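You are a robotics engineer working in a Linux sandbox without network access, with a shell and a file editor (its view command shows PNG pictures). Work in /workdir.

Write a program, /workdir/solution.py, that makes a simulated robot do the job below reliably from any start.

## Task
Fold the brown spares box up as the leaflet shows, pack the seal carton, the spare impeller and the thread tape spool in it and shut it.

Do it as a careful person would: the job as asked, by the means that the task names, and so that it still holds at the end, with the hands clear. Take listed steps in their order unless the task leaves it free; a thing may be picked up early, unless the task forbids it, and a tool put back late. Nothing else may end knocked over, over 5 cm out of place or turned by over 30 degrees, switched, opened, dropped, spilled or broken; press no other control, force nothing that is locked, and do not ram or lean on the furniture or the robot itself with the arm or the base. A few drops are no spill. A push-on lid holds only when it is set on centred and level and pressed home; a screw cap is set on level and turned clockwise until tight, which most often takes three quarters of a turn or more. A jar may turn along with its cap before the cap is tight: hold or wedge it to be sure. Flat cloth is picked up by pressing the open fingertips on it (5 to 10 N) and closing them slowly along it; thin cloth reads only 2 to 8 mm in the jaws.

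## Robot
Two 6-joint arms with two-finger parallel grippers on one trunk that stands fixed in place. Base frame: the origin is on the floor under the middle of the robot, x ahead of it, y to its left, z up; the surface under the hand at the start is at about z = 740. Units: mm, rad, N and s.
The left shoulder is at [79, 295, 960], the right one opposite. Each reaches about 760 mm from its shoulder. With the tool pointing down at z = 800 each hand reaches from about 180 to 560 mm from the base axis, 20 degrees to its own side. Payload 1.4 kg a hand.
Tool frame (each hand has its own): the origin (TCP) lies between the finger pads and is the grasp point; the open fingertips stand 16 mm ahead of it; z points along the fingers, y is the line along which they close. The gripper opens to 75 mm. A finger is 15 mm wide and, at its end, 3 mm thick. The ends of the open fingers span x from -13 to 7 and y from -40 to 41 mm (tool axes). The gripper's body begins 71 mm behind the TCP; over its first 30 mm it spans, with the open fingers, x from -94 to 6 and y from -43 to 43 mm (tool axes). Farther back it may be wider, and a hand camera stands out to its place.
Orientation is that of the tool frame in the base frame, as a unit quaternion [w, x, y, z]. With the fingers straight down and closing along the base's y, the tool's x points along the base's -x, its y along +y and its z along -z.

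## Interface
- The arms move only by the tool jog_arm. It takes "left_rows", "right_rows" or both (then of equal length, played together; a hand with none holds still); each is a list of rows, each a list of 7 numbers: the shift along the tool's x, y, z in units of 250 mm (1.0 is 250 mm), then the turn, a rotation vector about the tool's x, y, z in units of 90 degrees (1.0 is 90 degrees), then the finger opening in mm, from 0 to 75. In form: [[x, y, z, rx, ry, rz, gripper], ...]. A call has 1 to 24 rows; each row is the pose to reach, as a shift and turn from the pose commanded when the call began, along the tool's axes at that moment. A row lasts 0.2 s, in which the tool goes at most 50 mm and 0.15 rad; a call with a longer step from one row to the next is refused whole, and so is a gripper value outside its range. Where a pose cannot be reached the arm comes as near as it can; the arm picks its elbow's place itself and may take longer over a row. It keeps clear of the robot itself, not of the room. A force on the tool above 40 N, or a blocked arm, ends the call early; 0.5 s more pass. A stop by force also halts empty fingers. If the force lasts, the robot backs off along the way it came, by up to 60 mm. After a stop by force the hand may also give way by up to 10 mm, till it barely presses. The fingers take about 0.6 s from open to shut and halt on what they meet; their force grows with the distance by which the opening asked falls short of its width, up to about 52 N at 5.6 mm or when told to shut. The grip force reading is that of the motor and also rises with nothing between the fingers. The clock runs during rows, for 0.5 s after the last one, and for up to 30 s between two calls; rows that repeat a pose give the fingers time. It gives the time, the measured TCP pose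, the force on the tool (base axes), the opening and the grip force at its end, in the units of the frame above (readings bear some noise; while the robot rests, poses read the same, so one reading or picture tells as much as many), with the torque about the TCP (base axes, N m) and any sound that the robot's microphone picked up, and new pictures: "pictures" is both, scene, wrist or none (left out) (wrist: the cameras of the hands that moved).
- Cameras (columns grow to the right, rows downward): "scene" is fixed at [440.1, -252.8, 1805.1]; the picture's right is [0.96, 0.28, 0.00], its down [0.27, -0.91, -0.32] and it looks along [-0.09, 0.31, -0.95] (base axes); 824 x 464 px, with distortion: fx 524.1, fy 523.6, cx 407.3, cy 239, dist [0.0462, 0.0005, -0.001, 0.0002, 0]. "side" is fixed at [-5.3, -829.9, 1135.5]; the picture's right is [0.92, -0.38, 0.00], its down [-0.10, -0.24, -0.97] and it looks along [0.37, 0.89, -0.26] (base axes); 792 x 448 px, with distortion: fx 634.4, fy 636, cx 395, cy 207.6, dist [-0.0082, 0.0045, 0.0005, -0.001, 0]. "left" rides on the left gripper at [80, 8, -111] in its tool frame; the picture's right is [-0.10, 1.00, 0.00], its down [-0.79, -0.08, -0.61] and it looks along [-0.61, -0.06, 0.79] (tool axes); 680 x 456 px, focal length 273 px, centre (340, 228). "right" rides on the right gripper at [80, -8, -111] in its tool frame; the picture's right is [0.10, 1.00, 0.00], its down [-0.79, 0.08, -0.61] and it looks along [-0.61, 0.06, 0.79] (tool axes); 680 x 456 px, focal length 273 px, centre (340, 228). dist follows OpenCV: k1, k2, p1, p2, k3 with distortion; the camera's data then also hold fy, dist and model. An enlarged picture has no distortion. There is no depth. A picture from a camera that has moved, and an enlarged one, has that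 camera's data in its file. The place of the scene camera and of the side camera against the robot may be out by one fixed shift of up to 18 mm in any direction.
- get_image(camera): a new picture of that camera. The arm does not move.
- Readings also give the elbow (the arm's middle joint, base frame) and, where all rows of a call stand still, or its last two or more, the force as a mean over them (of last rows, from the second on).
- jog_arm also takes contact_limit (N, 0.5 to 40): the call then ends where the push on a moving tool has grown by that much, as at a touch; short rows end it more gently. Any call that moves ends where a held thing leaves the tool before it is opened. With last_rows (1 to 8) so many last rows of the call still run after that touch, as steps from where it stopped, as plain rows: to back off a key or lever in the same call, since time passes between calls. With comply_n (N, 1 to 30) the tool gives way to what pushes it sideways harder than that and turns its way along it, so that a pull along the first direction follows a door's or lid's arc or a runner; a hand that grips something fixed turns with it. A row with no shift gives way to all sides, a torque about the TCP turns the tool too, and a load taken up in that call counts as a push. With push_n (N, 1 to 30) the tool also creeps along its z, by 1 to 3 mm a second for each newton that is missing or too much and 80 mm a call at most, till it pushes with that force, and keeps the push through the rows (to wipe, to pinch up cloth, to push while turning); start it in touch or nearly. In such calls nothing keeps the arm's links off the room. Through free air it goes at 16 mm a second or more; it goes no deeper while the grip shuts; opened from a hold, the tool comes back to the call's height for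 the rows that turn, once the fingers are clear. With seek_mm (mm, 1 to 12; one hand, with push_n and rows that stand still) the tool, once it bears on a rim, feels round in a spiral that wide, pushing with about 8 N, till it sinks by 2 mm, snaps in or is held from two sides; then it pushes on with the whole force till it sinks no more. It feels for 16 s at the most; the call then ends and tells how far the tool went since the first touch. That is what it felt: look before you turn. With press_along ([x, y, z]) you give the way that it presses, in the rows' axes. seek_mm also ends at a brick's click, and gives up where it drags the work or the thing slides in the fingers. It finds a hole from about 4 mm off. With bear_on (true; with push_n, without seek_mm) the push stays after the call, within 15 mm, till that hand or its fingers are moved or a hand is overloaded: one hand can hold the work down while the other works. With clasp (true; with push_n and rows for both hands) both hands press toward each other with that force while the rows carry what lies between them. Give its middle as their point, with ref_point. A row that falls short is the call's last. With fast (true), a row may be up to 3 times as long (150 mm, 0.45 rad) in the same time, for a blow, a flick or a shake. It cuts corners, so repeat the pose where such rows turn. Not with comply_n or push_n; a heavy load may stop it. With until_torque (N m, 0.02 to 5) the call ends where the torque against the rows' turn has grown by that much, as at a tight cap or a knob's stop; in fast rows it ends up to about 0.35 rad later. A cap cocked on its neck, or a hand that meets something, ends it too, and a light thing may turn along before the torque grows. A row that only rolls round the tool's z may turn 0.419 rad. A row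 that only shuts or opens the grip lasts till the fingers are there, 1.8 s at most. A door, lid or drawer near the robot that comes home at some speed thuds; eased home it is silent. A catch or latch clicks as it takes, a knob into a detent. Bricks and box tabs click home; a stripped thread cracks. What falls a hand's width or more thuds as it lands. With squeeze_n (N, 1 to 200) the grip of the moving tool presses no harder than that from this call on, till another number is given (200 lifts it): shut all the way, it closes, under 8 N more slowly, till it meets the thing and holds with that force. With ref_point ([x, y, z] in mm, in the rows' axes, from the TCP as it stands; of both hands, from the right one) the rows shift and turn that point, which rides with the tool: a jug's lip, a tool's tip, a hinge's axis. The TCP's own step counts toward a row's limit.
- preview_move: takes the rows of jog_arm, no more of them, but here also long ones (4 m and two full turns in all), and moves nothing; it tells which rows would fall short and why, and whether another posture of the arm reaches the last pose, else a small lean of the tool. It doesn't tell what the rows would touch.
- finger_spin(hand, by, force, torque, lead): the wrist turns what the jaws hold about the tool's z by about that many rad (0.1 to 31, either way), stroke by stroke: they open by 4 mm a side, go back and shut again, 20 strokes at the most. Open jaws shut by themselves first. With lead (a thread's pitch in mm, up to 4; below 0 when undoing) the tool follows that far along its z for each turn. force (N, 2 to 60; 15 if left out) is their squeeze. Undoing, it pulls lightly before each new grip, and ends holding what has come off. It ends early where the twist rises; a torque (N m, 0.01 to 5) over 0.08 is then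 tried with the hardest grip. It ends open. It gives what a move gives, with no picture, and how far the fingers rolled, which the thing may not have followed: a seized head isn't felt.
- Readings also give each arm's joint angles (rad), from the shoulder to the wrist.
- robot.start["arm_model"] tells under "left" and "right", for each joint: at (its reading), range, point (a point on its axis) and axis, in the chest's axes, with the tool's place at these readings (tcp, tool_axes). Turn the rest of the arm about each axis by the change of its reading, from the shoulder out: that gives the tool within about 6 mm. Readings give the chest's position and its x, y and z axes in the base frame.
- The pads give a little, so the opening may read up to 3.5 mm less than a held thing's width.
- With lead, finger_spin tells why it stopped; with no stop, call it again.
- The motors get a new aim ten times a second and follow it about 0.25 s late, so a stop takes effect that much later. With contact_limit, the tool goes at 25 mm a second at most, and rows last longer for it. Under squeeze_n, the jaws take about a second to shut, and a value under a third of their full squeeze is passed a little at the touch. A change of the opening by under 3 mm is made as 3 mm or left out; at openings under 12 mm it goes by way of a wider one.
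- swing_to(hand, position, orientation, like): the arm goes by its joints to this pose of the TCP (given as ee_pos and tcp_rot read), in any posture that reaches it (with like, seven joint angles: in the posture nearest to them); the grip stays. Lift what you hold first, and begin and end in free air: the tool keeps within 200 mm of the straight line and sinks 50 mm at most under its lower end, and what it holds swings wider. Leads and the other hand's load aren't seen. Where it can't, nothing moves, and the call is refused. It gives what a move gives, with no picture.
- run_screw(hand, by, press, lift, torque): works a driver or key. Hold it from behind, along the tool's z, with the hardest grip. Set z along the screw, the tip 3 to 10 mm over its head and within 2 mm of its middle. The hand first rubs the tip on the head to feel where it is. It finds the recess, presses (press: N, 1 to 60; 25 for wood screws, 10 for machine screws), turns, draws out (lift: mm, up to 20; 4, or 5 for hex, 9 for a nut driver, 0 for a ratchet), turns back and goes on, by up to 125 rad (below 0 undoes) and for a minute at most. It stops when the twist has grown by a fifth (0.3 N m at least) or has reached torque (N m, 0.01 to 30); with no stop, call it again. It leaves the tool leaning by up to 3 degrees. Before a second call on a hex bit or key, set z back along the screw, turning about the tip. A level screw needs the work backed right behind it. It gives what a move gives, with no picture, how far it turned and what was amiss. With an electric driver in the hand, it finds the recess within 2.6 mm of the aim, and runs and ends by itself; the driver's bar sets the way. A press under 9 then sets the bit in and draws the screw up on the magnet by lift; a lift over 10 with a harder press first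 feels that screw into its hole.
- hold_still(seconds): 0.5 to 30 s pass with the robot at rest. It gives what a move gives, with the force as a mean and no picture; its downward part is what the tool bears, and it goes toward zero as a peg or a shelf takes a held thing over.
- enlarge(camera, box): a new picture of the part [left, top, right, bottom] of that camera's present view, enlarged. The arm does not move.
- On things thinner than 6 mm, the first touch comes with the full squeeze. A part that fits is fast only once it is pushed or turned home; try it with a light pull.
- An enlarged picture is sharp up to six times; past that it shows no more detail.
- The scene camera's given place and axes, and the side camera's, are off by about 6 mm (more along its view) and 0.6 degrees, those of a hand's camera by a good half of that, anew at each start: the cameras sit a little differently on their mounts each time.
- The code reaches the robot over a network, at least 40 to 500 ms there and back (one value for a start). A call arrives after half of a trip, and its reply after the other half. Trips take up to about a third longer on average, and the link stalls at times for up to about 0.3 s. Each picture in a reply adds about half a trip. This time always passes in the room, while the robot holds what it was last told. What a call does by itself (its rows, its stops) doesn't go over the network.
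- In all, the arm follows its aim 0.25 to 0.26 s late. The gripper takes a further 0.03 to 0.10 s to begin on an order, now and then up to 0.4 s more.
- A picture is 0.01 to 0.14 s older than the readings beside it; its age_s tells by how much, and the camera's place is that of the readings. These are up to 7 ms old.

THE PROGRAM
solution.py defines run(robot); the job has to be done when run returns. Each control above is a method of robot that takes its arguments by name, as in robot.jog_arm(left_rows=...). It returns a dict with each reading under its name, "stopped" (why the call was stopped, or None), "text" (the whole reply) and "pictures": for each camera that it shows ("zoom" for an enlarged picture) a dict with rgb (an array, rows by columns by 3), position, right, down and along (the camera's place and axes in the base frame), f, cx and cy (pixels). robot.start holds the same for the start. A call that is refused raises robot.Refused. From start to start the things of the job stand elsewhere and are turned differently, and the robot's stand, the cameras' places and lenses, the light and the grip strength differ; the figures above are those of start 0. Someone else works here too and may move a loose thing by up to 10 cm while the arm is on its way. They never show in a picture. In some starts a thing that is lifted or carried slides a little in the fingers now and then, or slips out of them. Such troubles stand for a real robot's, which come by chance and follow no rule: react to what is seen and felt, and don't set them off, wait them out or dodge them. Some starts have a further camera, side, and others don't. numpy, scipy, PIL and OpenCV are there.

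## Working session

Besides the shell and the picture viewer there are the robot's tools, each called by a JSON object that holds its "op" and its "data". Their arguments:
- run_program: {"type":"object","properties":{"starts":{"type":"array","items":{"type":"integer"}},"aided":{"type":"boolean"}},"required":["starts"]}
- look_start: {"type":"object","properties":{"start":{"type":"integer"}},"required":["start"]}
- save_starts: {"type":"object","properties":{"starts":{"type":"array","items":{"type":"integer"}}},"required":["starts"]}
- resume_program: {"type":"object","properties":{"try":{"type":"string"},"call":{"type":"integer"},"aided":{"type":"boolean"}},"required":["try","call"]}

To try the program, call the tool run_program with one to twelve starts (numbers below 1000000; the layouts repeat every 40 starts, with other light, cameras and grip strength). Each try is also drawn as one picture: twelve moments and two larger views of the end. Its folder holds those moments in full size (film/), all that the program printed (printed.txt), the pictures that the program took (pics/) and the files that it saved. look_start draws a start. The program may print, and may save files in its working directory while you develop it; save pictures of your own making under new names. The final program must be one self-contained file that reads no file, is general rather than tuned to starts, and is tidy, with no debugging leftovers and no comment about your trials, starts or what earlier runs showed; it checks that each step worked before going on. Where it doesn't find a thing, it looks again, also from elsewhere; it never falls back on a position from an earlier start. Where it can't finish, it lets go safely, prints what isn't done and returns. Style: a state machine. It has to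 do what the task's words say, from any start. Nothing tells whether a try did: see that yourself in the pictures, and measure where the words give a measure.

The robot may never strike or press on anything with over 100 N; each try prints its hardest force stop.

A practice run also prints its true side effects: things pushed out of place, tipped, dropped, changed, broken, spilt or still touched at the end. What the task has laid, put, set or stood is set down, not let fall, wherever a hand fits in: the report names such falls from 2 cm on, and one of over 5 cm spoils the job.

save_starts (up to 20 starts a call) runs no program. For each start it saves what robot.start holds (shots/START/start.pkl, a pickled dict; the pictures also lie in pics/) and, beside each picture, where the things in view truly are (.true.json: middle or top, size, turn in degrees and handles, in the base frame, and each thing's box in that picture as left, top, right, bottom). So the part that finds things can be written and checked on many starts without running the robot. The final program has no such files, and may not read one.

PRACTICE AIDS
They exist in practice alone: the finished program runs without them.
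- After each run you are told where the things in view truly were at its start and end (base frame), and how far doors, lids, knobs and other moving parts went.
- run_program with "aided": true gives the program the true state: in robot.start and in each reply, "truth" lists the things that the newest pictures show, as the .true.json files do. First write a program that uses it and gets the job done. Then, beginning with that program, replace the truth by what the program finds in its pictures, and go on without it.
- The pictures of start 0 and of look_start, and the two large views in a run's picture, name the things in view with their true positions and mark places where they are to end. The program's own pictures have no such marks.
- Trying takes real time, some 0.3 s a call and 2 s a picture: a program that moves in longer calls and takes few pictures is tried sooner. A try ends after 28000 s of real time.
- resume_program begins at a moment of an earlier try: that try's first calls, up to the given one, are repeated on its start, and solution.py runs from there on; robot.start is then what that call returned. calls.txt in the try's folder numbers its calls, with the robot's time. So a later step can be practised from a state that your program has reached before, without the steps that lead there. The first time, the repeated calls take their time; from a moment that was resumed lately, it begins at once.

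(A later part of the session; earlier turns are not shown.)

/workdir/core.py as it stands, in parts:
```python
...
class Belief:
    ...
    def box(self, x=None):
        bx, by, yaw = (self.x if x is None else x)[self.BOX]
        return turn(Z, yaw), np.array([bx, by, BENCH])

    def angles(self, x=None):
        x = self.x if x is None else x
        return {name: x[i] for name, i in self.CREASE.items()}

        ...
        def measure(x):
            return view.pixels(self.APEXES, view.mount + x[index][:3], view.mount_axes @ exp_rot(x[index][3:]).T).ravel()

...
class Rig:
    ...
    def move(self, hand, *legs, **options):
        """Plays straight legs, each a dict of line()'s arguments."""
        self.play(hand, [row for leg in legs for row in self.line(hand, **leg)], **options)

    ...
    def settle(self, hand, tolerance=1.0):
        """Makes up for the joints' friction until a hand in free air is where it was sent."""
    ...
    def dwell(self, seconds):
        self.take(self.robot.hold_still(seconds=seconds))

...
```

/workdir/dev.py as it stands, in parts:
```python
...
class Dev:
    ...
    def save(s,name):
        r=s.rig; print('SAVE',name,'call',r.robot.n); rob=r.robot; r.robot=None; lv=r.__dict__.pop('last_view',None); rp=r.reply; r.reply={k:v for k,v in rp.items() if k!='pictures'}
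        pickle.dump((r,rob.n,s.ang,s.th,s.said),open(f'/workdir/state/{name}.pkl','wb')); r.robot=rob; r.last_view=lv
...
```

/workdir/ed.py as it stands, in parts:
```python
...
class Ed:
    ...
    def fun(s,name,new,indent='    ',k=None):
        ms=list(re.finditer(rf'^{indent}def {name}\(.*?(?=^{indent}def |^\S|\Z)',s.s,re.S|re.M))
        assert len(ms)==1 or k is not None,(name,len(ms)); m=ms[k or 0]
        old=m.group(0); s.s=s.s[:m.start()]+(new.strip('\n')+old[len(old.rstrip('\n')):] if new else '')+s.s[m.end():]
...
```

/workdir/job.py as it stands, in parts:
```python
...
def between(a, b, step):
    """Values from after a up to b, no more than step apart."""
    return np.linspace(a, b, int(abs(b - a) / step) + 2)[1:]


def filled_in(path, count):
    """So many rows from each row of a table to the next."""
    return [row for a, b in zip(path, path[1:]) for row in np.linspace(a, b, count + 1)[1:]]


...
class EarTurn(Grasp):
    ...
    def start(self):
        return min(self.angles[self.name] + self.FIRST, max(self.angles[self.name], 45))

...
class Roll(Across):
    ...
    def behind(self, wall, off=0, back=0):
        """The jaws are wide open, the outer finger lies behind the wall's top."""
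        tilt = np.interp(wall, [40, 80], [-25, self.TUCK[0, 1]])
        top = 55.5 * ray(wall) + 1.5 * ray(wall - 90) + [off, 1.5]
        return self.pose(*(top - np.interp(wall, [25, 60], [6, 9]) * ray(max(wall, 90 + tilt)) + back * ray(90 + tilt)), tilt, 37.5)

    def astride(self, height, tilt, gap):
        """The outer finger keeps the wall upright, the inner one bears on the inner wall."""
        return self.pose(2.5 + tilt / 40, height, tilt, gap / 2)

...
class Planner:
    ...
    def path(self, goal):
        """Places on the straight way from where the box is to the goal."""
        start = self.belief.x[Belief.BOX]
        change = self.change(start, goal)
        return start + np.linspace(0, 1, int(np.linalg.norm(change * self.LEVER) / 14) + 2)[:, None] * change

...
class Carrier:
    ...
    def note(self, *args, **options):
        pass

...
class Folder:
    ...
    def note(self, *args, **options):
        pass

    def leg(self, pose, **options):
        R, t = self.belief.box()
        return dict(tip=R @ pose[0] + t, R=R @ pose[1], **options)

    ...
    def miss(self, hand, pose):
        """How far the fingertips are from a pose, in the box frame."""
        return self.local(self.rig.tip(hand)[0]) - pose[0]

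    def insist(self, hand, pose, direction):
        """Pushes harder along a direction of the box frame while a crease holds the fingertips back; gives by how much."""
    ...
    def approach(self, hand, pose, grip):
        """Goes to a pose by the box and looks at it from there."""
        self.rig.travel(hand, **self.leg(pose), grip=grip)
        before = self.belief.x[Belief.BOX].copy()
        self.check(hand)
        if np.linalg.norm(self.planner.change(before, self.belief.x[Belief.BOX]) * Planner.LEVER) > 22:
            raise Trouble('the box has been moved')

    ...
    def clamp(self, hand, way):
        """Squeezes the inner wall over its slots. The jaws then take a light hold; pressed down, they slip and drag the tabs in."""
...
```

```bash
cd /workdir && sed -n 629,863p core.py
```

```text
class Rig:
    """Both arms, moved in true coordinates, and the cameras."""

    REST = {'left': (np.array([250, 450, 960.]), upright(-X)), 'right': (np.array([250, -480, 960.]), upright(-X))}
    PART_SQUEEZE = 20
    MOST_GIVE, MOST_LAG = .13, 84       # how far a joint and the tool may be held back before the arm counts as blocked

    def __init__(self, robot):
        self.robot, self.belief = robot, Belief()
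        self.arms = {hand: Arm(robot.start, hand) for hand in HANDS}
        self.reply = robot.start
        self.obstacles, self.clicks, self.last_moved = {}, 0, HANDS[0]

    def take(self, reply):
        self.reply = reply
        self.clicks += reply['text'].partition('heard:')[2].count('click')
        for arm in self.arms.values():
            arm.read(reply)

    def joints(self, hand):
        """The true joint angles."""
        arm = self.arms[hand]
        return arm.q + self.belief.offsets(hand) + arm.bend(arm.q, arm.force, arm.pose[0])[0]

    def tip(self, hand):
        return self.arms[hand].chain.tip(self.joints(hand))

    def solve(self, hand, tip, R, margin=.03):
        return self.arms[hand].chain.solve(tip, R, margin, self.belief.offsets(hand))

    def aim(self, hand):
        """The true joint angles that the arm was last sent to."""
        arm = self.arms[hand]
        return self.joints(hand) if arm.aim is None else arm.aim + self.belief.offsets(hand)

    def view(self, picture, camera):
        view = View(picture, camera)
        if camera in HANDS:
            arm = self.arms[camera]
            view.chain, view.q = arm.chain, self.joints(camera) - self.belief.offsets(camera)
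            view.mount, view.mount_axes = arm.pose[1].T @ (view.place - arm.pose[0]), view.axes @ arm.pose[1]
            eye = view.mount + self.belief.x[Belief.MOUNT[camera]][:3], view.mount_axes
            finger = np.array([(6, 0, 16), (6, 3, 16), (-5, 0, 16), (-47, 0, -27), (-95, 0, -47), (8, 11, -15),
                               (9, 26, -53), (9, 0, -58), (-95, 26, -54), (9, 24, -66)]) + arm.gap / 2 * Y
            for points in (finger, finger * [1, -1, 1], shell([-95, -45, -100], [10, 45, -54], 200)):
                view.hide_hull(points, *eye)
            if arm.load is not None:
                view.hide_hull(arm.load, *eye)
        for hand, arm in self.arms.items():
            if hand != camera:
                view.hide(arm.chain.surface(self.joints(hand), arm.gap, LINKS), *self.belief.camera(view), 14)
        view.hide_shelf(*self.belief.camera(view))
        return view

    def glance(self, hand):
        """A picture from a hand's camera."""
        view = self.view(self.robot.get_image(camera=hand)['pictures'][hand], hand)
        if self.arms[hand].gap > 74:
            self.belief.see_fingers(view)
        self.belief.renew(Belief.PLAY[hand], 0, [.002, .003, .003, .004, .004, .004])
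        return view

    def overview(self):
        return self.view(self.robot.get_image(camera='scene')['pictures']['scene'], 'scene')

    def row(self, hand, q, grip, force, at):
        """The command that brings the links to q while the point `at` pushes with `force`."""
        arm = self.arms[hand]
        aim = q - self.belief.offsets(hand)
        if arm.aim is not None:
            arm.sense = np.clip(arm.sense + (aim - arm.aim) / .003, -1, 1)
        arm.aim, arm.force, arm.grip = aim, force, grip
        give, (p, _, points, axes) = arm.bend(q, force, at)[1], arm.chain.links(q)
        arm.eased = 1 / max(1, np.abs(give).max() / self.MOST_GIVE, np.linalg.norm(give @ np.cross(axes, p - points)) / self.MOST_LAG)
        beyond, give = arm.bend(q, force * arm.eased, at)
        return (*arm.chain.links(aim - beyond + give + FRICTION * arm.sense + arm.trim)[:2], grip)

    def line(self, hand, tip=None, R=None, grip=None, force=None, step=20, rows=1, point=(0, 0, 0)):
        """Rows along a straight line; what is left out stays. `point` is the one that pushes, from the tips in the tool's axes."""
        arm, q = self.arms[hand], self.aim(hand)
        (tip0, R0), grip0, force0 = arm.chain.tip(q), arm.grip, arm.force
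        shift = np.zeros(3) if tip is None else tip - tip0
        spin = np.zeros(3) if R is None else log_rot(R @ R0.T)
        more = np.zeros(3) if force is None else force - force0
        wider = 0 if grip is None else grip - grip0
        count = int(np.ceil(max(rows, np.linalg.norm(shift) / step, np.linalg.norm(spin) / .09, np.linalg.norm(more) / 4)))
        out = []
        for s in np.arange(1, count + 1) / count:
            t, Rs = tip0 + s * shift, exp_rot(s * spin) @ R0
            q = self.solve(hand, t, Rs, -.02)
            if q is None:
                raise Trouble(f'the {hand} hand cannot reach {t.round()}')
            out.append(self.row(hand, q, grip0 + s * wider, force0 + s * more, t + Rs @ point))
        return out

    def play(self, hand, rows, **options):
        """Sends rows to an arm, in steps and calls that are not too long."""
        arm, self.last_moved = self.arms[hand], hand
        while rows:
            steps = []
            for (p0, R0, *_), (p, R, grip) in zip([arm.command] + rows, rows):
                spin = log_rot(R @ R0.T)
                count = int(max(np.linalg.norm(p - p0) / 45, np.linalg.norm(spin) / .135)) + 1
                steps += [(p0 + s * (p - p0), exp_rot(s * spin) @ R0, grip) for s in np.arange(1, count + 1) / count]
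            (p0, R0), part, rows = arm.command, steps[:24], steps[24:]
            self.take(self.robot.jog_arm(**options, **{hand + '_rows': [
                [*map(float, R0.T @ (p - p0) / 250), *map(float, log_rot(R0.T @ R) / rad(90)), float(np.clip(grip, 0, 75))]
                for p, R, grip in part]}))
            arm.command = part[-1][:2]
            stop = self.reply['stopped'] or ('out of reach' if 'out of reach' in self.reply['text'] else '')
            if not stop:
                continue
            second = self.arms[other(hand)]     # a stop sets the commands of both arms to their poses
            wanted, arm.command, second.command = second.command, arm.pose, second.pose
            arm.exact = second.exact = False
            if 'left the tool' not in stop:     # which is also said of card that shifts between the fingers
                arm.rest()
                second.rest()
                raise Trouble(f'a move was stopped: {stop}')
            if second.force.any():
                self.play(second.hand, [(*wanted, second.grip)] * 2)
                self.last_moved = hand
            row = re.search(r'row (\d+)', stop)
            rows = part[min(int(row.group(1)) if row else 24, len(part) - 1):] + rows

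    def move(self, hand, *legs, **options):
        """Plays straight legs, each a dict of line()'s arguments."""
        self.play(hand, [row for leg in legs for row in self.line(hand, **leg)], **options)

    def make_exact(self, hand):
        """Rows count from the last command, which a stop leaves in doubt; a swing on the spot sets it anew."""
        arm = self.arms[hand]
        place, R = arm.command
        with suppress(self.robot.Refused):
            self.take(self.robot.swing_to(hand=hand, position=place.tolist(), like=self.reply[hand + '_joint angles'],
                                          orientation=np.roll(Rotation.from_matrix(R).as_quat(), 1).tolist()))
            arm.exact = not self.reply['stopped']

    def settle(self, hand, tolerance=1.0):
        """Makes up for the joints' friction until a hand in free air is where it was sent."""
        arm, q = self.arms[hand], self.aim(hand)
        tip, _ = arm.chain.tip(q)
        _, _, points, axes = arm.chain.links(q)
        levers = np.linalg.norm(np.cross(axes, tip - points), axis=1)
        for _ in range(6):
            if np.linalg.norm(self.tip(hand)[0] - tip) < tolerance:
                break
            error = q - self.joints(hand)
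            error[np.abs(error) * levers < .35 * tolerance] = 0
            sense = np.where(error, np.sign(error), arm.sense)
            arm.trim = np.clip(arm.trim + error - .15 * FRICTION * (sense - arm.sense), -.025, .025)
            arm.sense = sense
            self.play(hand, [self.row(hand, q, arm.grip, arm.force, tip)] * 2)

    def surroundings(self, hand):
        """Trees of all that a hand has to keep clear of: the things, and the other arm."""
        arm, (R, t) = self.arms[other(hand)], self.belief.box()
        return (cKDTree(np.vstack([panel_points(self.belief.angles()) @ R.T + t, *self.obstacles.values()])),
                cKDTree(arm.chain.surface(self.aim(other(hand)), arm.gap, KEPT_CLEAR)))

    def clearance(self, hand, q, gap, trees, bench=True):
        arm = self.arms[hand]
        points, wider = (arm.chain.surface(q, gap, radii) for radii in (LINKS[:3], KEPT_CLEAR))
        if arm.load is not None:
            p, R = arm.chain.links(q)[:2]
            points = np.vstack([points, arm.load @ R.T + p])
        room = [tree.query(p, distance_upper_bound=40)[0].min() for tree, p in zip(trees, (points, wider))]
        return min(*room, trunk_distance(points).min(), points[:, 2].min() - BENCH if bench else 40, 40)

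    def travel(self, hand, tip, R, grip):
        """Takes a hand through free air to a pose."""
        arm = self.arms[hand]
        if not arm.exact:
            self.make_exact(hand)
        start, goal = self.aim(hand), arm.chain.solve(tip, R)
        if goal is None:
            raise Trouble(f'the {hand} hand cannot reach {tip.round()}')
        trees, gap, arm.trim = self.surroundings(hand), max(grip, arm.gap), np.zeros(6)
        ends = [(arm.chain.tip(q)[0], self.clearance(hand, q, gap, trees)) for q in (start, goal)]

        def steps(a, b, size):
            return np.linspace(a, b, int(np.abs(b - a).max() / size) + 2)[1:]

        def free(a, b, margin):
            for q in steps(a, b, .05):
                here = arm.chain.tip(q)[0]
                wanted = min([margin] + [room - 2 + margin / 150 * np.linalg.norm(here - end) for end, room in ends])
                if self.clearance(hand, q, gap, trees) < wanted:
                    return False
            return True

        def raised(q, by):
            t, Rq = arm.chain.tip(q)
            for way in (Z, unit(Z - Rq[:, 2]), -Rq[:, 2]):
                up = self.solve(hand, t + by * way, Rq)
                if up is not None:
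                    return up
            return q - by / 400 * np.array([0, 1, 0, 0, 0, 0])

        routes = [[]] + [[raised(start, a), raised(goal, b)] for a, b in ((40, 40), (90, 40), (40, 90), (100, 100), (170, 170))]
        random, offsets = np.random.default_rng(0), self.belief.offsets(hand)
        routes += [[r[0], raised((r[0] + r[1]) / 2, 60) + random.normal(0, .25, 6), r[1]] for r in routes[1:] * 8]
        for margin, via in [(25, via) for via in routes[:14]] + [(margin, via) for margin in (16, 9) for via in routes]:
            route = [start] + [np.clip(q - offsets, arm.chain.low + .04, arm.chain.high - .04) + offsets for q in via] + [goal]
            if all(free(a, b, margin) for a, b in zip(route, route[1:])):
                path = [q for a, b in zip(route, route[1:]) for q in steps(a, b, .055)]
                return self.play(hand, [self.row(hand, q, grip, np.zeros(3), tip) for q in path + [goal]],
                                 squeeze_n=200 if arm.load is None else self.PART_SQUEEZE)
        raise Trouble(f'the {hand} hand finds no free way to {tip.round()}')

    def park(self, hand):
        tip, R = self.REST[hand]
        if np.linalg.norm(self.tip(hand)[0] - tip) > 40:
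            self.travel(hand, tip, R, 75)

    def dwell(self, seconds):
        self.take(self.robot.hold_still(seconds=seconds))

    def back_off(self, hand):
        """Sets down what a hand carries, lets go and draws the fingers out."""
        arm = self.arms[hand]
        if arm.load is not None and arm.gap > 15:
            with suppress(Trouble):
                self.move(hand, dict(tip=self.tip(hand)[0] * [1, 1, 0] + (BENCH + 5) * Z, step=5), contact_limit=8)
        arm.load, arm.aim = None, None
        tip, R = self.tip(hand)
        if tip[2] > BENCH + 200:
            return
        with suppress(Trouble):
            self.move(hand, dict(force=0 * Z, rows=2), dict(grip=min(arm.gap + (26 if arm.gap < 36 else 10), 75), rows=4), squeeze_n=200)
        away = unit((tip - self.tip(other(hand))[0]) * [1, 1, 0])
        for aside, way in product((0, .4, 1), (-R[:, 2], unit(Z - R[:, 2]), Z)):
            if self.solve(hand, tip + 60 * (way + aside * away), R) is not None:
                with suppress(Trouble):
                    return self.move(hand, dict(tip=tip + 60 * (way + aside * away), step=8))
```

```bash
cd /workdir && sed -n 60,270p sv.py
```

```text
        raise NotImplementedError

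    def points(self, place, shape=None):
        return (self.body if shape is None else shape) @ turn(Z, place[2]).T + [*place[:2], BENCH + CARD * (self.spot is not None)]

    def outline(self, view, camera, place):
        return cv2.convexHull(view.pixels(self.points(place, self.corners), *camera).clip(-3e3, 3e3).astype('f4'))[:, 0]

    def share_shown(self, view, camera, mask):
        """How much of the part shows in its colours where it is expected."""
        inside = cv2.fillConvexPoly(np.zeros_like(view.hidden), self.outline(view, camera, self.place).round().astype('i4'), 1) > 0
        return (mask & inside).sum() / (inside.sum() + 50)

    def find(self, view, camera, bounds, mask, screened):
        """The part's place in a picture, or None."""
        against = np.where(screened, 0, np.where(view.card > 0, .3, 1)).astype('f4')
        _, labels, stats, middles = cv2.connectedComponentsWithStats(cv2.morphologyEx(mask.astype('u1'), cv2.MORPH_CLOSE, np.ones((3, 3))))
        best = .55, None
        for label in 1 + np.flatnonzero(stats[1:, 4] > 40):
            place = np.array([*view.on_plane(middles[label], BENCH + self.height / 2, *camera)[:2], 0])
            if (place[:2] > bounds[0] - 20).all() and (place[:2] < bounds[1] + 20).all():
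                score, place = self.fit(view, camera, (mask & (labels == label)) - against, place)
                expected = self.place is not None and np.linalg.norm(place[:2] - self.place[:2]) < 25
                best = max(best, (score + .3 * (expected and score > .55), place), key=lambda entry: entry[0])
        return best[1]

    def fit(self, view, camera, evidence, place):
        """Lays the part's outline over a patch of its colour; gives how well they agree, and the place."""
        hull = self.outline(view, camera, place)
        size = np.ptp(hull, axis=0).max()
        if not (.25 < (evidence > 0).sum() / (cv2.contourArea(hull) + 1) < 1.6 and size < 300):
            return 0, place
        scale, corner = 60 / size, hull.mean(0) - size
        patch = cv2.warpAffine(evidence, np.c_[scale * np.eye(2), -scale * corner], (120, 120))

        def inside(place):
            corners = np.round((self.outline(view, camera, place) - corner) * scale * 16).astype('i4')
            return cv2.fillConvexPoly(np.zeros((120, 120), 'u1'), corners, 1, shift=4) > 0

        def best_of(places):
            return max(places, key=lambda place: patch[inside(place)].sum())

        moves = np.eye(3)[:2] if self.is_round else np.diag([1, 1, .04])
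        for step in (6, 4, 3, 2, 2, 1, 1, .5, .5):
            if step > 2 and not self.is_round:
                place = best_of([place + yaw * Z for yaw in rad(np.arange(-90, 90, 10))])
            for move in moves:
                place = best_of([place + k * step * move for k in (0, -1, 1, -2, 2)])
        covered = inside(place)
        hits, misses, spilt = patch[covered].clip(0).sum(), -patch[covered].clip(None, 0).sum(), patch[~covered].clip(0).sum()
        return hits / (hits + misses + spilt + 1) * (hits > .4 * covered.sum()), place


class Carton(Part):
    name, slot, is_round = 'seal carton', (-53, -4), False
    corners = list(product((-20, 20), (-27.5, 27.5), (0, 24)))

    def coloured(self, view):
        return (view.blue > .12) & (view.blue - view.red > .24)


class Impeller(Part):
    name, slot = 'spare impeller', (-3, 28)
    corners = circle(26, 0) + circle(25, 11) + circle(7, 22)

    def coloured(self, view):
        return view.red > .42


class Spool(Part):
    name, slot = 'thread tape spool', (46, -14)
    corners = circle(27, 0) + circle(27, 18)

    def coloured(self, view):
        around = cv2.morphologyEx(view.light, cv2.MORPH_OPEN, np.ones((21, 21) if view.camera == 'scene' else (71, 71)))
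        white = (view.light > np.maximum(around + .33, np.median(view.light[view.hidden == 0]) + .27)) & (abs(view.red - view.blue) < .27)
        return white | (view.red < -.33) & (view.blue < -.17)


class Scout:
    """Finds the bench and what is on it."""

    def __init__(self, rig):
        self.rig, self.belief = rig, rig.belief
        self.bench, self.parts = None, [Impeller(), Carton(), Spool()]

    def survey(self):
        for hand in HANDS:
            self.rig.park(hand)
        self.belief.forget()
        view = self.rig.overview()
        self.belief.x[Belief.BOX] = 440, 100, 0
        if not self.belief.find_box(view, (220, 360, np.pi), (20, 8, 3)):
            raise Trouble('the blank is not to be seen')
        self.map_bench(view)
        for hand in HANDS:      # the hands' cameras also tell how the scene camera is off
            any(self.belief.explain([glance]) > .8 for glance in self.box_views(hand))
            self.rig.park(hand)
        view = self.rig.overview()
        if not self.belief.see_box(view):
            raise Trouble('the cameras do not agree on where the blank is')
        self.map_bench(view)
        for part in self.parts:
            self.locate(part)

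    def map_bench(self, view):
        colour = bench_colour(view, self.belief)
        leaflet = self.rig.obstacles['leaflet'] = find_leaflet(view, self.belief, colour)
        view.hide(leaflet[::3], *self.belief.camera(view), 20)
        self.bench = find_bench(view, self.belief, colour)
        self.bench[1, 1] = max(self.bench[1, 1], self.rig.REST['left'][0][1] + 85)
        walls = shell([*self.bench[0] - 20, BENCH], [*self.bench[1] + 10, BENCH + 360], 14)
        self.rig.obstacles['walls'] = walls[(walls[:, :2] > self.bench[1] + 9).any(1)]
        self.spot_parts(view)

    def walls_in_front(self, view, camera):
        """Where a picture shows the outsides of the box's panels."""
        (R, t), walls = self.belief.box(), np.zeros_like(view.hidden)
        for name, (Rp, tp) in panel_poses(self.belief.angles()).items():
            if (camera[0] - t - R @ tp) @ R @ Rp[:, 2] < 0:
                corners = (np.insert(PANELS[name][3], 2, 0, axis=1) @ Rp.T + tp) @ R.T + t
                cv2.fillPoly(walls, [view.pixels(corners, *camera).clip(-3e3, 3e3).astype('i4')], 1)
        return walls > 0

    def spot_parts(self, view):
        """Notes the places of those parts that a picture shows, and gives these parts."""
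        camera, (R, t), yaw, seen = self.belief.camera(view), self.belief.box(), self.belief.x[Belief.BOX][2], []
        view.hide(self.rig.obstacles['leaflet'], *camera, 20)
        masks = [part.coloured(view) & (view.hidden == 0) for part in self.parts]
        screened = np.any([*masks, view.hidden > 0, self.walls_in_front(view, camera)], 0)
        for part, mask in zip(self.parts, masks):
            if part.spot is not None:
                part.place = np.array([*(R[:2, :2] @ part.spot[:2] + t[:2]), part.spot[2] + yaw])
                share = part.share_shown(view, camera, mask)
                if share > .12 and (share < .6 or view.camera not in HANDS):     # it is there, but does not show its exact place
                    seen.append(part)
                    continue
            place = part.find(view, camera, self.bench, mask, screened)
            if place is None:
                continue
            if part.place is not None:      # of the yaws that look alike, the nearest
                place[2] = part.place[2] + (not part.is_round) * ((place[2] - part.place[2] + np.pi / 2) % np.pi - np.pi / 2)
            spot = np.array([*(place[:2] - t[:2]) @ R[:2, :2], place[2] - yaw])
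            self.put_down(part, place, spot if self.belief.angles()['F'] > 80 and (abs(spot[:2]) < (80, 60)).all() else None)
            seen.append(part)
        return seen

    def put_down(self, part, place, spot=None):
        """Notes where a part lies: on the bench, in the box, or, with no place, nowhere that is known."""
        part.place, part.spot = place, spot
        self.rig.obstacles.pop(part.name, None)
        if place is not None and spot is None:
            self.rig.obstacles[part.name] = part.points(place)

    def viewpoints(self, hand, target):
        """Takes a hand to one pose after the other from which its camera sees a point of the bench."""
        chain = self.rig.arms[hand].chain
        self.rig.park(other(hand))
        for swerve, back, up in ((0, 60, 160), (40, 110, 150), (-40, 110, 150), (0, 220, 200), (0, 60, 230)):
            away = (chain.foot - target) * [1, 1, 0]
            back, away = max(back, np.linalg.norm(away) - 430), turn(Z, rad(swerve)) @ unit(away)
            tip, R = (target + back * away) * [1, 1, 0] + (BENCH + up) * Z, upright(away, np.clip((back - 130) / 8, 0, 20))
            q = self.rig.solve(hand, tip, R, .05)
            if q is not None and self.rig.clearance(hand, q, 75, self.rig.surroundings(hand)) > 30:
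                with suppress(Trouble):
                    self.rig.travel(hand, tip, R, 75)
                    yield self.rig.glance(hand)

    def nearer_hand(self, point):
        return min(HANDS, key=lambda hand: np.linalg.norm(self.rig.arms[hand].chain.foot - point))

    def box_views(self, hand):
        R, t = self.belief.box()
        return self.viewpoints(hand, t + 30 * R[:, 1])

    def look_round(self, outcomes):
        """Finds the box and the angles of its creases anew, from above and from both sides."""
        bent = {name: angle for name, angle in self.belief.angles().items() if abs(angle) > 8 or any(name in known for known in outcomes)}
        guesses, views = [{**bent, **outcome} for outcome in ({}, *outcomes)], [self.rig.overview()]
        self.belief.box_nudged()
        self.belief.explain(views, guesses)
        for hand in HANDS:
            views += islice(self.box_views(hand), 1)
        self.belief.box_nudged(2, 1)
        if self.belief.explain(views, guesses, 1) < .5:
            self.belief.doubt_calibration()
            raise Trouble('the box is not to be made out')

    def count_packed(self):
        """Looks into the open box; a part that is not to be seen there has to be searched for."""
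        missing = set(self.parts) - set(self.spot_parts(self.rig.overview()))
        for hand in HANDS:
            views = self.viewpoints(hand, self.belief.box()[1])
            while missing and (view := next(views, None)):
                missing -= set(self.spot_parts(view))
        for part in missing:
            self.put_down(part, None)

    def locate(self, part):
        """Searches the bench and the box for a part whose place is not known."""
        if part.place is not None:
            return
        for hand in HANDS:
            self.rig.park(hand)
        if part in self.spot_parts(self.rig.overview()):
            return
        targets = [self.belief.box()[1]] + [np.array([*self.bench[0] + (x, y), BENCH]) for y in (160, 420, 700, 980) for x in (130, 380)]
        for count, target in product((1, 3), targets):
            if any(part in self.spot_parts(view) for view in islice(self.viewpoints(self.nearer_hand(target), target), count)):
                return
        raise Trouble(f'the {part.name} is not to be seen')
```

```bash
cd /workdir && cp job.py job_15.py && cp core.py core_15.py && cp sv.py sv_15.py && cat > e1.py <<'EOF'
from ed import Ed
e=Ed('job.py')
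e.fun('tuck','''    def push_wall_up(self, hand, way):
        """The outer finger pushes the front wall upright; gives how stiff its crease is."""
        rig = self.rig
        self.approach(hand, way.behind(self.belief.angles()['F'], 10, 60), 75)
        wall, inward = self.belief.angles()['F'], self.belief.box()[0] @ Y
        rig.move(hand, self.leg(way.behind(wall, 10), step=10))
        rig.settle(hand, 2)
        rig.move(hand, self.leg(way.behind(wall), step=4), *[
            self.leg(way.behind(a), force=min(1 + (a - wall) / 10, way.TUCK[0, 3]) * inward) for a in between(wall, 90, 5)])
        stiff = 1 + self.insist(hand, way.behind(90), Y) / way.TUCK[0, 3]
        self.note(' up', wall, stiff, self.miss(hand, way.behind(90)), hand=hand, truth=True)
        return stiff

    def steepen_wall(self, hand, way):
        """A push on a wall that leans far out tips the box. Held upright for a while, the wall leans less."""
        self.push_wall_up(hand, way)
        self.rig.dwell(8)
        self.rig.move(hand, dict(force=0 * Z, rows=2), *[self.leg(way.behind(a)) for a in between(90, way.RAISED, 6)],
                      self.leg(way.behind(way.RAISED, 14), step=6), self.leg(way.behind(way.RAISED, 10, 60), step=10))
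        self.measure(hand, 5, F=way.RAISED)

    def tuck(self, hand, way):
        """Rolls the inner wall over and squeezes it against the front wall until its tabs click into their slots."""
        rig, self.rig.clicks = self.rig, 0
        if self.belief.angles()['F'] < way.RAISED:
            self.steepen_wall(hand, way)
        stiff, inward = self.push_wall_up(hand, way), self.belief.box()[0] @ Y
        for stage in zip(way.TUCK, way.TUCK[1:]):
            rig.move(hand, *[self.leg(way.astride(*k[:3]), grip=k[2], force=stiff * (k[3] * inward - k[4] * Z)) for k in filled_in(stage, 6)])
            self.note(' tuck', stage[1][:3], hand=hand, truth=True)  # dev
        self.note(' roll', self.miss(hand, way.astride(*way.TUCK[-1, :3])), hand=hand, truth=True)
        self.clamp(hand, way)
''')
e.save()
EOF
python e1.py && cat ed.py && cat > solution.py <<'EOF'
import sys; sys.path.insert(0,'/workdir')
from jd import *
def run(robot):
    J,d=start(robot,'090_15_506'); hand,way=J.extra
    J.folder.tuck(hand,way)
    print('clicks',J.rig.clicks)
EOF
sed -n 1,60p dev.py
```

```text
import re
class Ed:
    def __init__(s,fn): s.fn=fn; s.s=open(fn).read()
    def rep(s,a,b,n=1):
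        assert s.s.count(a)==n,(s.s.count(a),a); s.s=s.s.replace(a,b)
    def fun(s,name,new,indent='    ',k=None):
        ms=list(re.finditer(rf'^{indent}def {name}\(.*?(?=^{indent}def |^\S|\Z)',s.s,re.S|re.M))
        assert len(ms)==1 or k is not None,(name,len(ms)); m=ms[k or 0]
        old=m.group(0); s.s=s.s[:m.start()]+(new.strip('\n')+old[len(old.rstrip('\n')):] if new else '')+s.s[m.end():]
    def save(s): compile(s.s,s.fn,'exec'); open(s.fn,'w').write(s.s)
from core import *
import pickle,glob
np.set_printoptions(precision=1,suppress=True,linewidth=200)
SH={'left side':'L','right side':'R','front wall':'F','wall top':'T','inner wall':'I','back wall':'B','lid':'lid','lid flap':'flap','left front ear':'LF','right front ear':'RF','left back ear':'LB','right back ear':'RB','left lid wing':'LW','right lid wing':'RW'}
def things(r):
    t=r['truth']; t=t['things'] if isinstance(t,dict) else t
    return {x['name']:x for x in t}
class Dev:
    """truth helpers"""
    def __init__(s,rig,aided=True): s.rig=rig; s.ang={}; s.said={}; s.n=0; s.th={}; s.cams={}; s.aided=aided
    def upd(s):
        for cam in('scene','side'):
            try: r=s.rig.robot.get_image(camera=cam)
            except Exception: continue
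            s.cams[cam]=r['pictures'][cam]; d=things(r); s.th.update(d)
            for n,x in d.items():
                if 'now' in x and n[17:] in SH: s.ang[SH[n[17:]]]=round(x['now'],1)
    def loc(s,p): Rb,tb=s.rig.belief.box(); return Rb.T@(p-tb)
    def say(s,t,h=None,pic=None):
        s.upd(); Rb,tb=s.rig.belief.box()
        for n in('seal carton','spare impeller','thread tape spool'):
            if n in s.th and n in t: x=s.th[n]; t+=f" true {x['centre']} yaw {x['yaw']} tilt {x['tilt']} inbox {s.loc(np.array(x['centre']))}"
        ch={k:v for k,v in s.ang.items() if abs(v-s.said.get(k,0))>.9}; s.said.update(ch); b=s.th['brown spares box']; Rb=s.rig.belief.box()[0]
        a=s.rig.arms.get(h); snd=[l for l in s.rig.reply['text'].split('\n') if 'sound' in l or 'heard' in l]
        print(t,ch,[int(x) for x in b['centre'][:2]],b['yaw'],*(['tilt',b['tilt'],b['centre'][2]] if b['tilt'] else []),*([f"{s.loc(s.rig.tip(h)[0])} F{Rb.T@a.felt} g{a.gap}/{a.squeeze}"] if h else []),*([f'hold {s.rig.arms[other(h)].felt[2]}'] if h and s.rig.arms[other(h)].force.any() else []))
        if pic: s.pic(*pic)
    def pic(s,at=(0,0,30),half=130,cam='side'):
        Rb,tb=s.rig.belief.box(); P=s.cams[cam]; d=Rb@np.array(at,float)+tb-P['position']; z=d@P['along']; u=P['cx']+P['f']*(d@P['right'])/z; v=P['cy']+P['f']*(d@P['down'])/z
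        w=half*P['f']/z; H,W=P['rgb'].shape[:2]; hh=w*H/W; u=np.clip(u,w,W-w); v=np.clip(v,hh,H-hh)
        r=s.rig.robot.enlarge(camera=cam,box=[int(u-w),int(v-hh),int(u+w),int(v+hh)]); cv2.imwrite(f'e{s.n:02d}_{cam}.png',r['pictures']['zoom']['rgb'][...,::-1]); s.n+=1
    def fit(s,v=None):
        v=v or s.rig.last_view; im=np.clip(v.rgb[...,::-1]*(110/v.rgb.mean())**.7,0,255).astype('u1'); im[v.hidden>0]//=2
        if hasattr(v,'fit'):
            for u,g in zip(*v.fit[1:]): cv2.circle(im,tuple(u.round().astype(int).tolist()),1,(0,255,255) if g else (0,0,255),-1)
        cv2.imwrite(f'e{s.n:02d}_fit.png',im); s.n+=1
    def seed(s):
        b=s.th['brown spares box']; B=s.rig.belief; B.renew(B.BOX,[*b['centre'][:2],rad(b['yaw'])],[2,2,.01]); B.expect(.5,**s.ang)
        for n in('seal carton','spare impeller','thread tape spool'):
            if n in s.th: s.rig.obstacles[n]=shell([-28,-28,-12],[28,28,12])+s.th[n]['centre']
    def leaflet(s,c,yaw): P=shell([-210,-96,-133],[210,96,133],8); P=np.array([(x,-96+192*t,-133+266*t) for x in range(-210,211,14) for t in np.linspace(0,1,24)]); s.rig.obstacles['leaflet']=P@turn(Z,rad(yaw)).T+c
    def save(s,name):
        r=s.rig; print('SAVE',name,'call',r.robot.n); rob=r.robot; r.robot=None; lv=r.__dict__.pop('last_view',None); rp=r.reply; r.reply={k:v for k,v in rp.items() if k!='pictures'}
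        pickle.dump((r,rob.n,s.ang,s.th,s.said),open(f'/workdir/state/{name}.pkl','wb')); r.robot=rob; r.last_view=lv
class Count:
    def __init__(s,robot,n=0): s.robot=robot; s.n=n; s.start=robot.start; s.Refused=robot.Refused
    def __getattr__(s,k):
        f=getattr(s.robot,k)
        def g(**kw):
            s.n+=1; r=f(**kw)
            odd=[l for l in r.get('text','').split('\n') if l and not l.startswith(('left_','right_','chest','time','left joints','right joints','stops so far'))] if k not in('get_image','enlarge') and type(s.robot).__name__!='Fake' else []
            if odd: print('  #',s.n,' | '.join(odd)[:260])
            return r
        return g
_see=Belief.see_box; _n=[0]
def see_box(self,view,*a,**k):
    before=pickle.dumps(self); f=_see(self,view,*a,**k)
    if DUMP[0] and getattr(view,'dumped',0)==0:
        view.dumped=1; v=object.__new__(View); v.__dict__={k:x for k,x in view.__dict__.items() if k not in('brown','red','light','blue','card','fit')}
        if f<.9: pickle.dump((before,v,f),open(f'look{_n[0]:03d}{"" if f else "X"}.pkl','wb')); print(f'  (look{_n[0]:03d} {view.camera} {f:.2f})')
        _n[0]+=1
```

{"op": "resume_program", "data": {"try": "090_start15", "call": 506, "aided": true}}

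```text
start 15: the program ran to its end; ended at 1094 s after 61 calls; force stops 0; side effects: sp box lid is still touched; picture: runs/091_start15/film.png
truly, at the start (base frame, mm): brown spares box middle [422.0, 42.0, 741.0], turned 34.0 degrees; seal carton middle [326.0, -178.0, 752.0], turned -99.0 degrees; brown spares box inside top [421.0, 43.0, 743.0], turned 34.0 degrees; spare impeller middle [545.0, -195.0, 751.0], turned -108.0 degrees; thread tape spool middle [392.0, -341.0, 749.0], turned 55.0 degrees; brown spares box left back ear middle [276.0, 56.0, 741.0], turned to 0.0 degrees (shut 90.0, open 0.0); brown spares box back wall middle [370.0, 120.0, 741.0], turned to -0.0 degrees (shut 90.0, open 0.0); brown spares box left side middle [327.0, -21.0, 741.0], turned to -0.0 degrees (shut 90.0, open 0.0); brown spares box left lid wing middle [234.0, 140.0, 741.0], turned to 0.0 degrees (shut 90.0, open 0.0); brown spares box lid middle [321.0, 194.0, 741.0], turned to -0.0 degrees (shut 90.0, open 0.0); brown spares box left front ear middle [378.0, -99.0, 741.0], turned to -0.0 degrees (shut 90.0, open 0.0); brown spares box right back ear middle [466.0, 182.0, 741.0], turned to 0.0 degrees (shut 90.0, open 0.0); brown spares box front wall middle [474.0, -37.0, 741.0], turned to -0.0 degrees (shut 90.0, open 0.0); brown spares box right side middle [518.0, 105.0, 741.0], turned to -0.0 degrees (shut 90.0, open 0.0); brown spares box right lid wing middle [405.0, 253.0, 741.0], turned to 0.0 degrees (shut 90.0, open 0.0); brown spares box lid flap middle [275.0, 265.0, 741.0], turned to -0.0 degrees (shut 90.0, open 0.0)
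truly, at the end (base frame, mm): brown spares box middle [420.0, 33.0, 742.0], turned 15.0 degrees; seal carton middle [326.0, -178.0, 752.0], turned -99.0 degrees; brown spares box inside top [419.0, 35.0, 743.0], turned 15.0 degrees; spare impeller middle [545.0, -195.0, 751.0], turned -108.0 degrees; thread tape spool middle [392.0, -341.0, 749.0], turned 55.0 degrees; brown spares box lid middle [373.0, 210.0, 741.0], turned to 0.2 degrees (shut 90.0, open 0.0); brown spares box inner wall middle [445.0, -65.0, 802.0], turned to 47.0 degrees (shut 90.0, open 0.0); brown spares box back wall middle [396.0, 124.0, 742.0], turned to -0.3 degrees (shut 90.0, open 0.0); brown spares box wall top middle [449.0, -77.0, 775.0], turned to 39.8 degrees (shut 90.0, open 0.0); brown spares box front wall middle [442.0, -54.0, 757.0], turned to 33.1 degrees (shut 90.0, open 0.0); brown spares box left front ear middle [379.0, -44.0, 771.0], turned to 87.7 degrees (shut 90.0, open 0.0); brown spares box right front ear middle [493.0, -14.0, 770.0], turned to 87.6 degrees (shut 90.0, open 0.0); brown spares box left back ear middle [346.0, 80.0, 771.0], turned to 87.7 degrees (shut 90.0, open 0.0); brown spares box right back ear middle [460.0, 110.0, 771.0], turned to 87.7 degrees (shut 90.0, open 0.0); brown spares box left lid wing middle [273.0, 187.0, 742.0], turned to 0.2 degrees (shut 90.0, open 0.0); brown spares box right lid wing middle [471.0, 239.0, 742.0], turned to 0.5 degrees (shut 90.0, open 0.0)
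truly, parts that move: brown spares box left back ear turns from 90 (shut) to 0 (open) degrees: 0 at the start, 0 to 88.1 on the way, 87.7 at the end; brown spares box back wall turns from 90 (shut) to 0 (open) degrees: -0 at the start, -0.3 to 8 on the way, -0.3 at the end; brown spares box left side turns from 90 (shut) to 0 (open) degrees: -0 at the start, -0 to 86.7 on the way, 85.9 at the end; brown spares box left lid wing turns from 90 (shut) to 0 (open) degrees: 0 at the start, 0 to 0.2 on the way, 0.2 at the end; brown spares box lid turns from 90 (shut) to 0 (open) degrees: -0 at the start, -0 to 8.7 on the way, 0.2 at the end; brown spares box left front ear turns from 90 (shut) to 0 (open) degrees: -0 at the start, -0 to 89.1 on the way, 87.7 at the end; brown spares box right back ear turns from 90 (shut) to 0 (open) degrees: 0 at the start, 0 to 88 on the way, 87.7 at the end; brown spares box front wall turns from 90 (shut) to 0 (open) degrees: -0 at the start, -0 to 85.7 on the way, 33.1 at the end
 up 34.02 1.0 [-1.3  0.1 -1.8] {'B': 6.6, 'F': 39.3, 'lid': 7.8} [420, 36] 15.0 tilt 14 765.0 [ -1.3 -39.2  71.4] F[-0.2 -1.5 -0.8] g74.8/1.3 hold 11.1
 seen {'F': '34+-0.9'} fit 1.00 {'B': -0.1, 'F': 33.1, 'lid': 0.1} [420, 33] 15.0
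 up 33.8 1.0 [-2.2  0.9 -2.3] {'B': 6.6, 'F': 38.6, 'lid': 7.9} [420, 36] 15.0 tilt 15 766.0 [ -2.2 -38.3  70.9] F[ 2.4 -2.5 -0.3] g74.8/0.9 hold 10.7
 tuck [ 48. -40.  50.] {'B': 7.6, 'F': 29.5, 'T': 43.7, 'I': 36.2} [419, 37] 15.0 tilt 16 768.0 [ -2.6 -42.3  64.6] F[-0.3 -1.   0.3] g54.5/29.1 hold 11.1
 tuck [ 47. -20.  48.] {'F': 44.1, 'T': 36.6, 'I': 51.1} [420, 36] 15.0 tilt 15 766.0 [ -2.1 -44.6  51.6] F[-1.5 -2.1  0.6] g53.1/28.3 hold 11.0
 tuck [43.  0. 46.] {'F': 58.8, 'T': 24.2, 'I': 73.9, 'lid': 5.5} [420, 35] 15.0 tilt 13 762.0 [ -2.9 -53.7  36.3] F[-0.5 -3.   0.5] g50.7/29.8 hold 11.0
 tuck [29.  0. 40.] {'F': 60.2, 'T': 18.2, 'I': 81.5, 'lid': 1.7} [420, 34] 15.0 tilt 10 754.0 [ -3.1 -56.5  24.2] F[-0.9 -1.1  1.2] g49.8/49.6 hold 11.4
 tuck [ 9.  0. 36.] {'B': 6.5, 'F': 62.8, 'T': 17.0, 'lid': 0.0} [420, 34] 15.0 tilt 7 749.0 [ -3.7 -56.4  15.8] F[-1.5 -1.2  6.4] g49.7/48.8 hold 11.0
 roll [-3.7 -5.4  5.8] {} [420, 34] 15.0 tilt 6 749.0 [ -3.7 -56.4  15.8] F[-1.5 -1.2  6.4] g49.7/48.8 hold 11.0
 clamp {'B': 4.7} [420, 34] 15.0 tilt 5 747.0 [ -4.1 -60.3  10.4] F[0.7 0.3 1.1] g49.7/49.2 hold 11.2
 drag 12 -32.0 {'B': -0.0, 'F': 66.7, 'T': 27.1, 'I': 69.1} [420, 33] 15.0 [ -0.5 -59.5  12.3] F[-2.5  0.1 18.6] g50.4/13.7 hold 11.3
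 drag 18 -32.0 {'F': 64.2, 'T': 26.1, 'I': 70.8} [420, 33] 15.0 [ -0.  -62.3  13.3] F[-1.9 -0.7 18.6] g49.3/16.8 hold 10.6
  (look003 right 0.00)
 seen {'F': '32+-1.5', 'T': '55+-5.0', 'I': '32+-4.5'} fit 1.00 {'F': 33.1, 'T': 39.8, 'I': 47.0} [420, 33] 15.0
clicks 0
```

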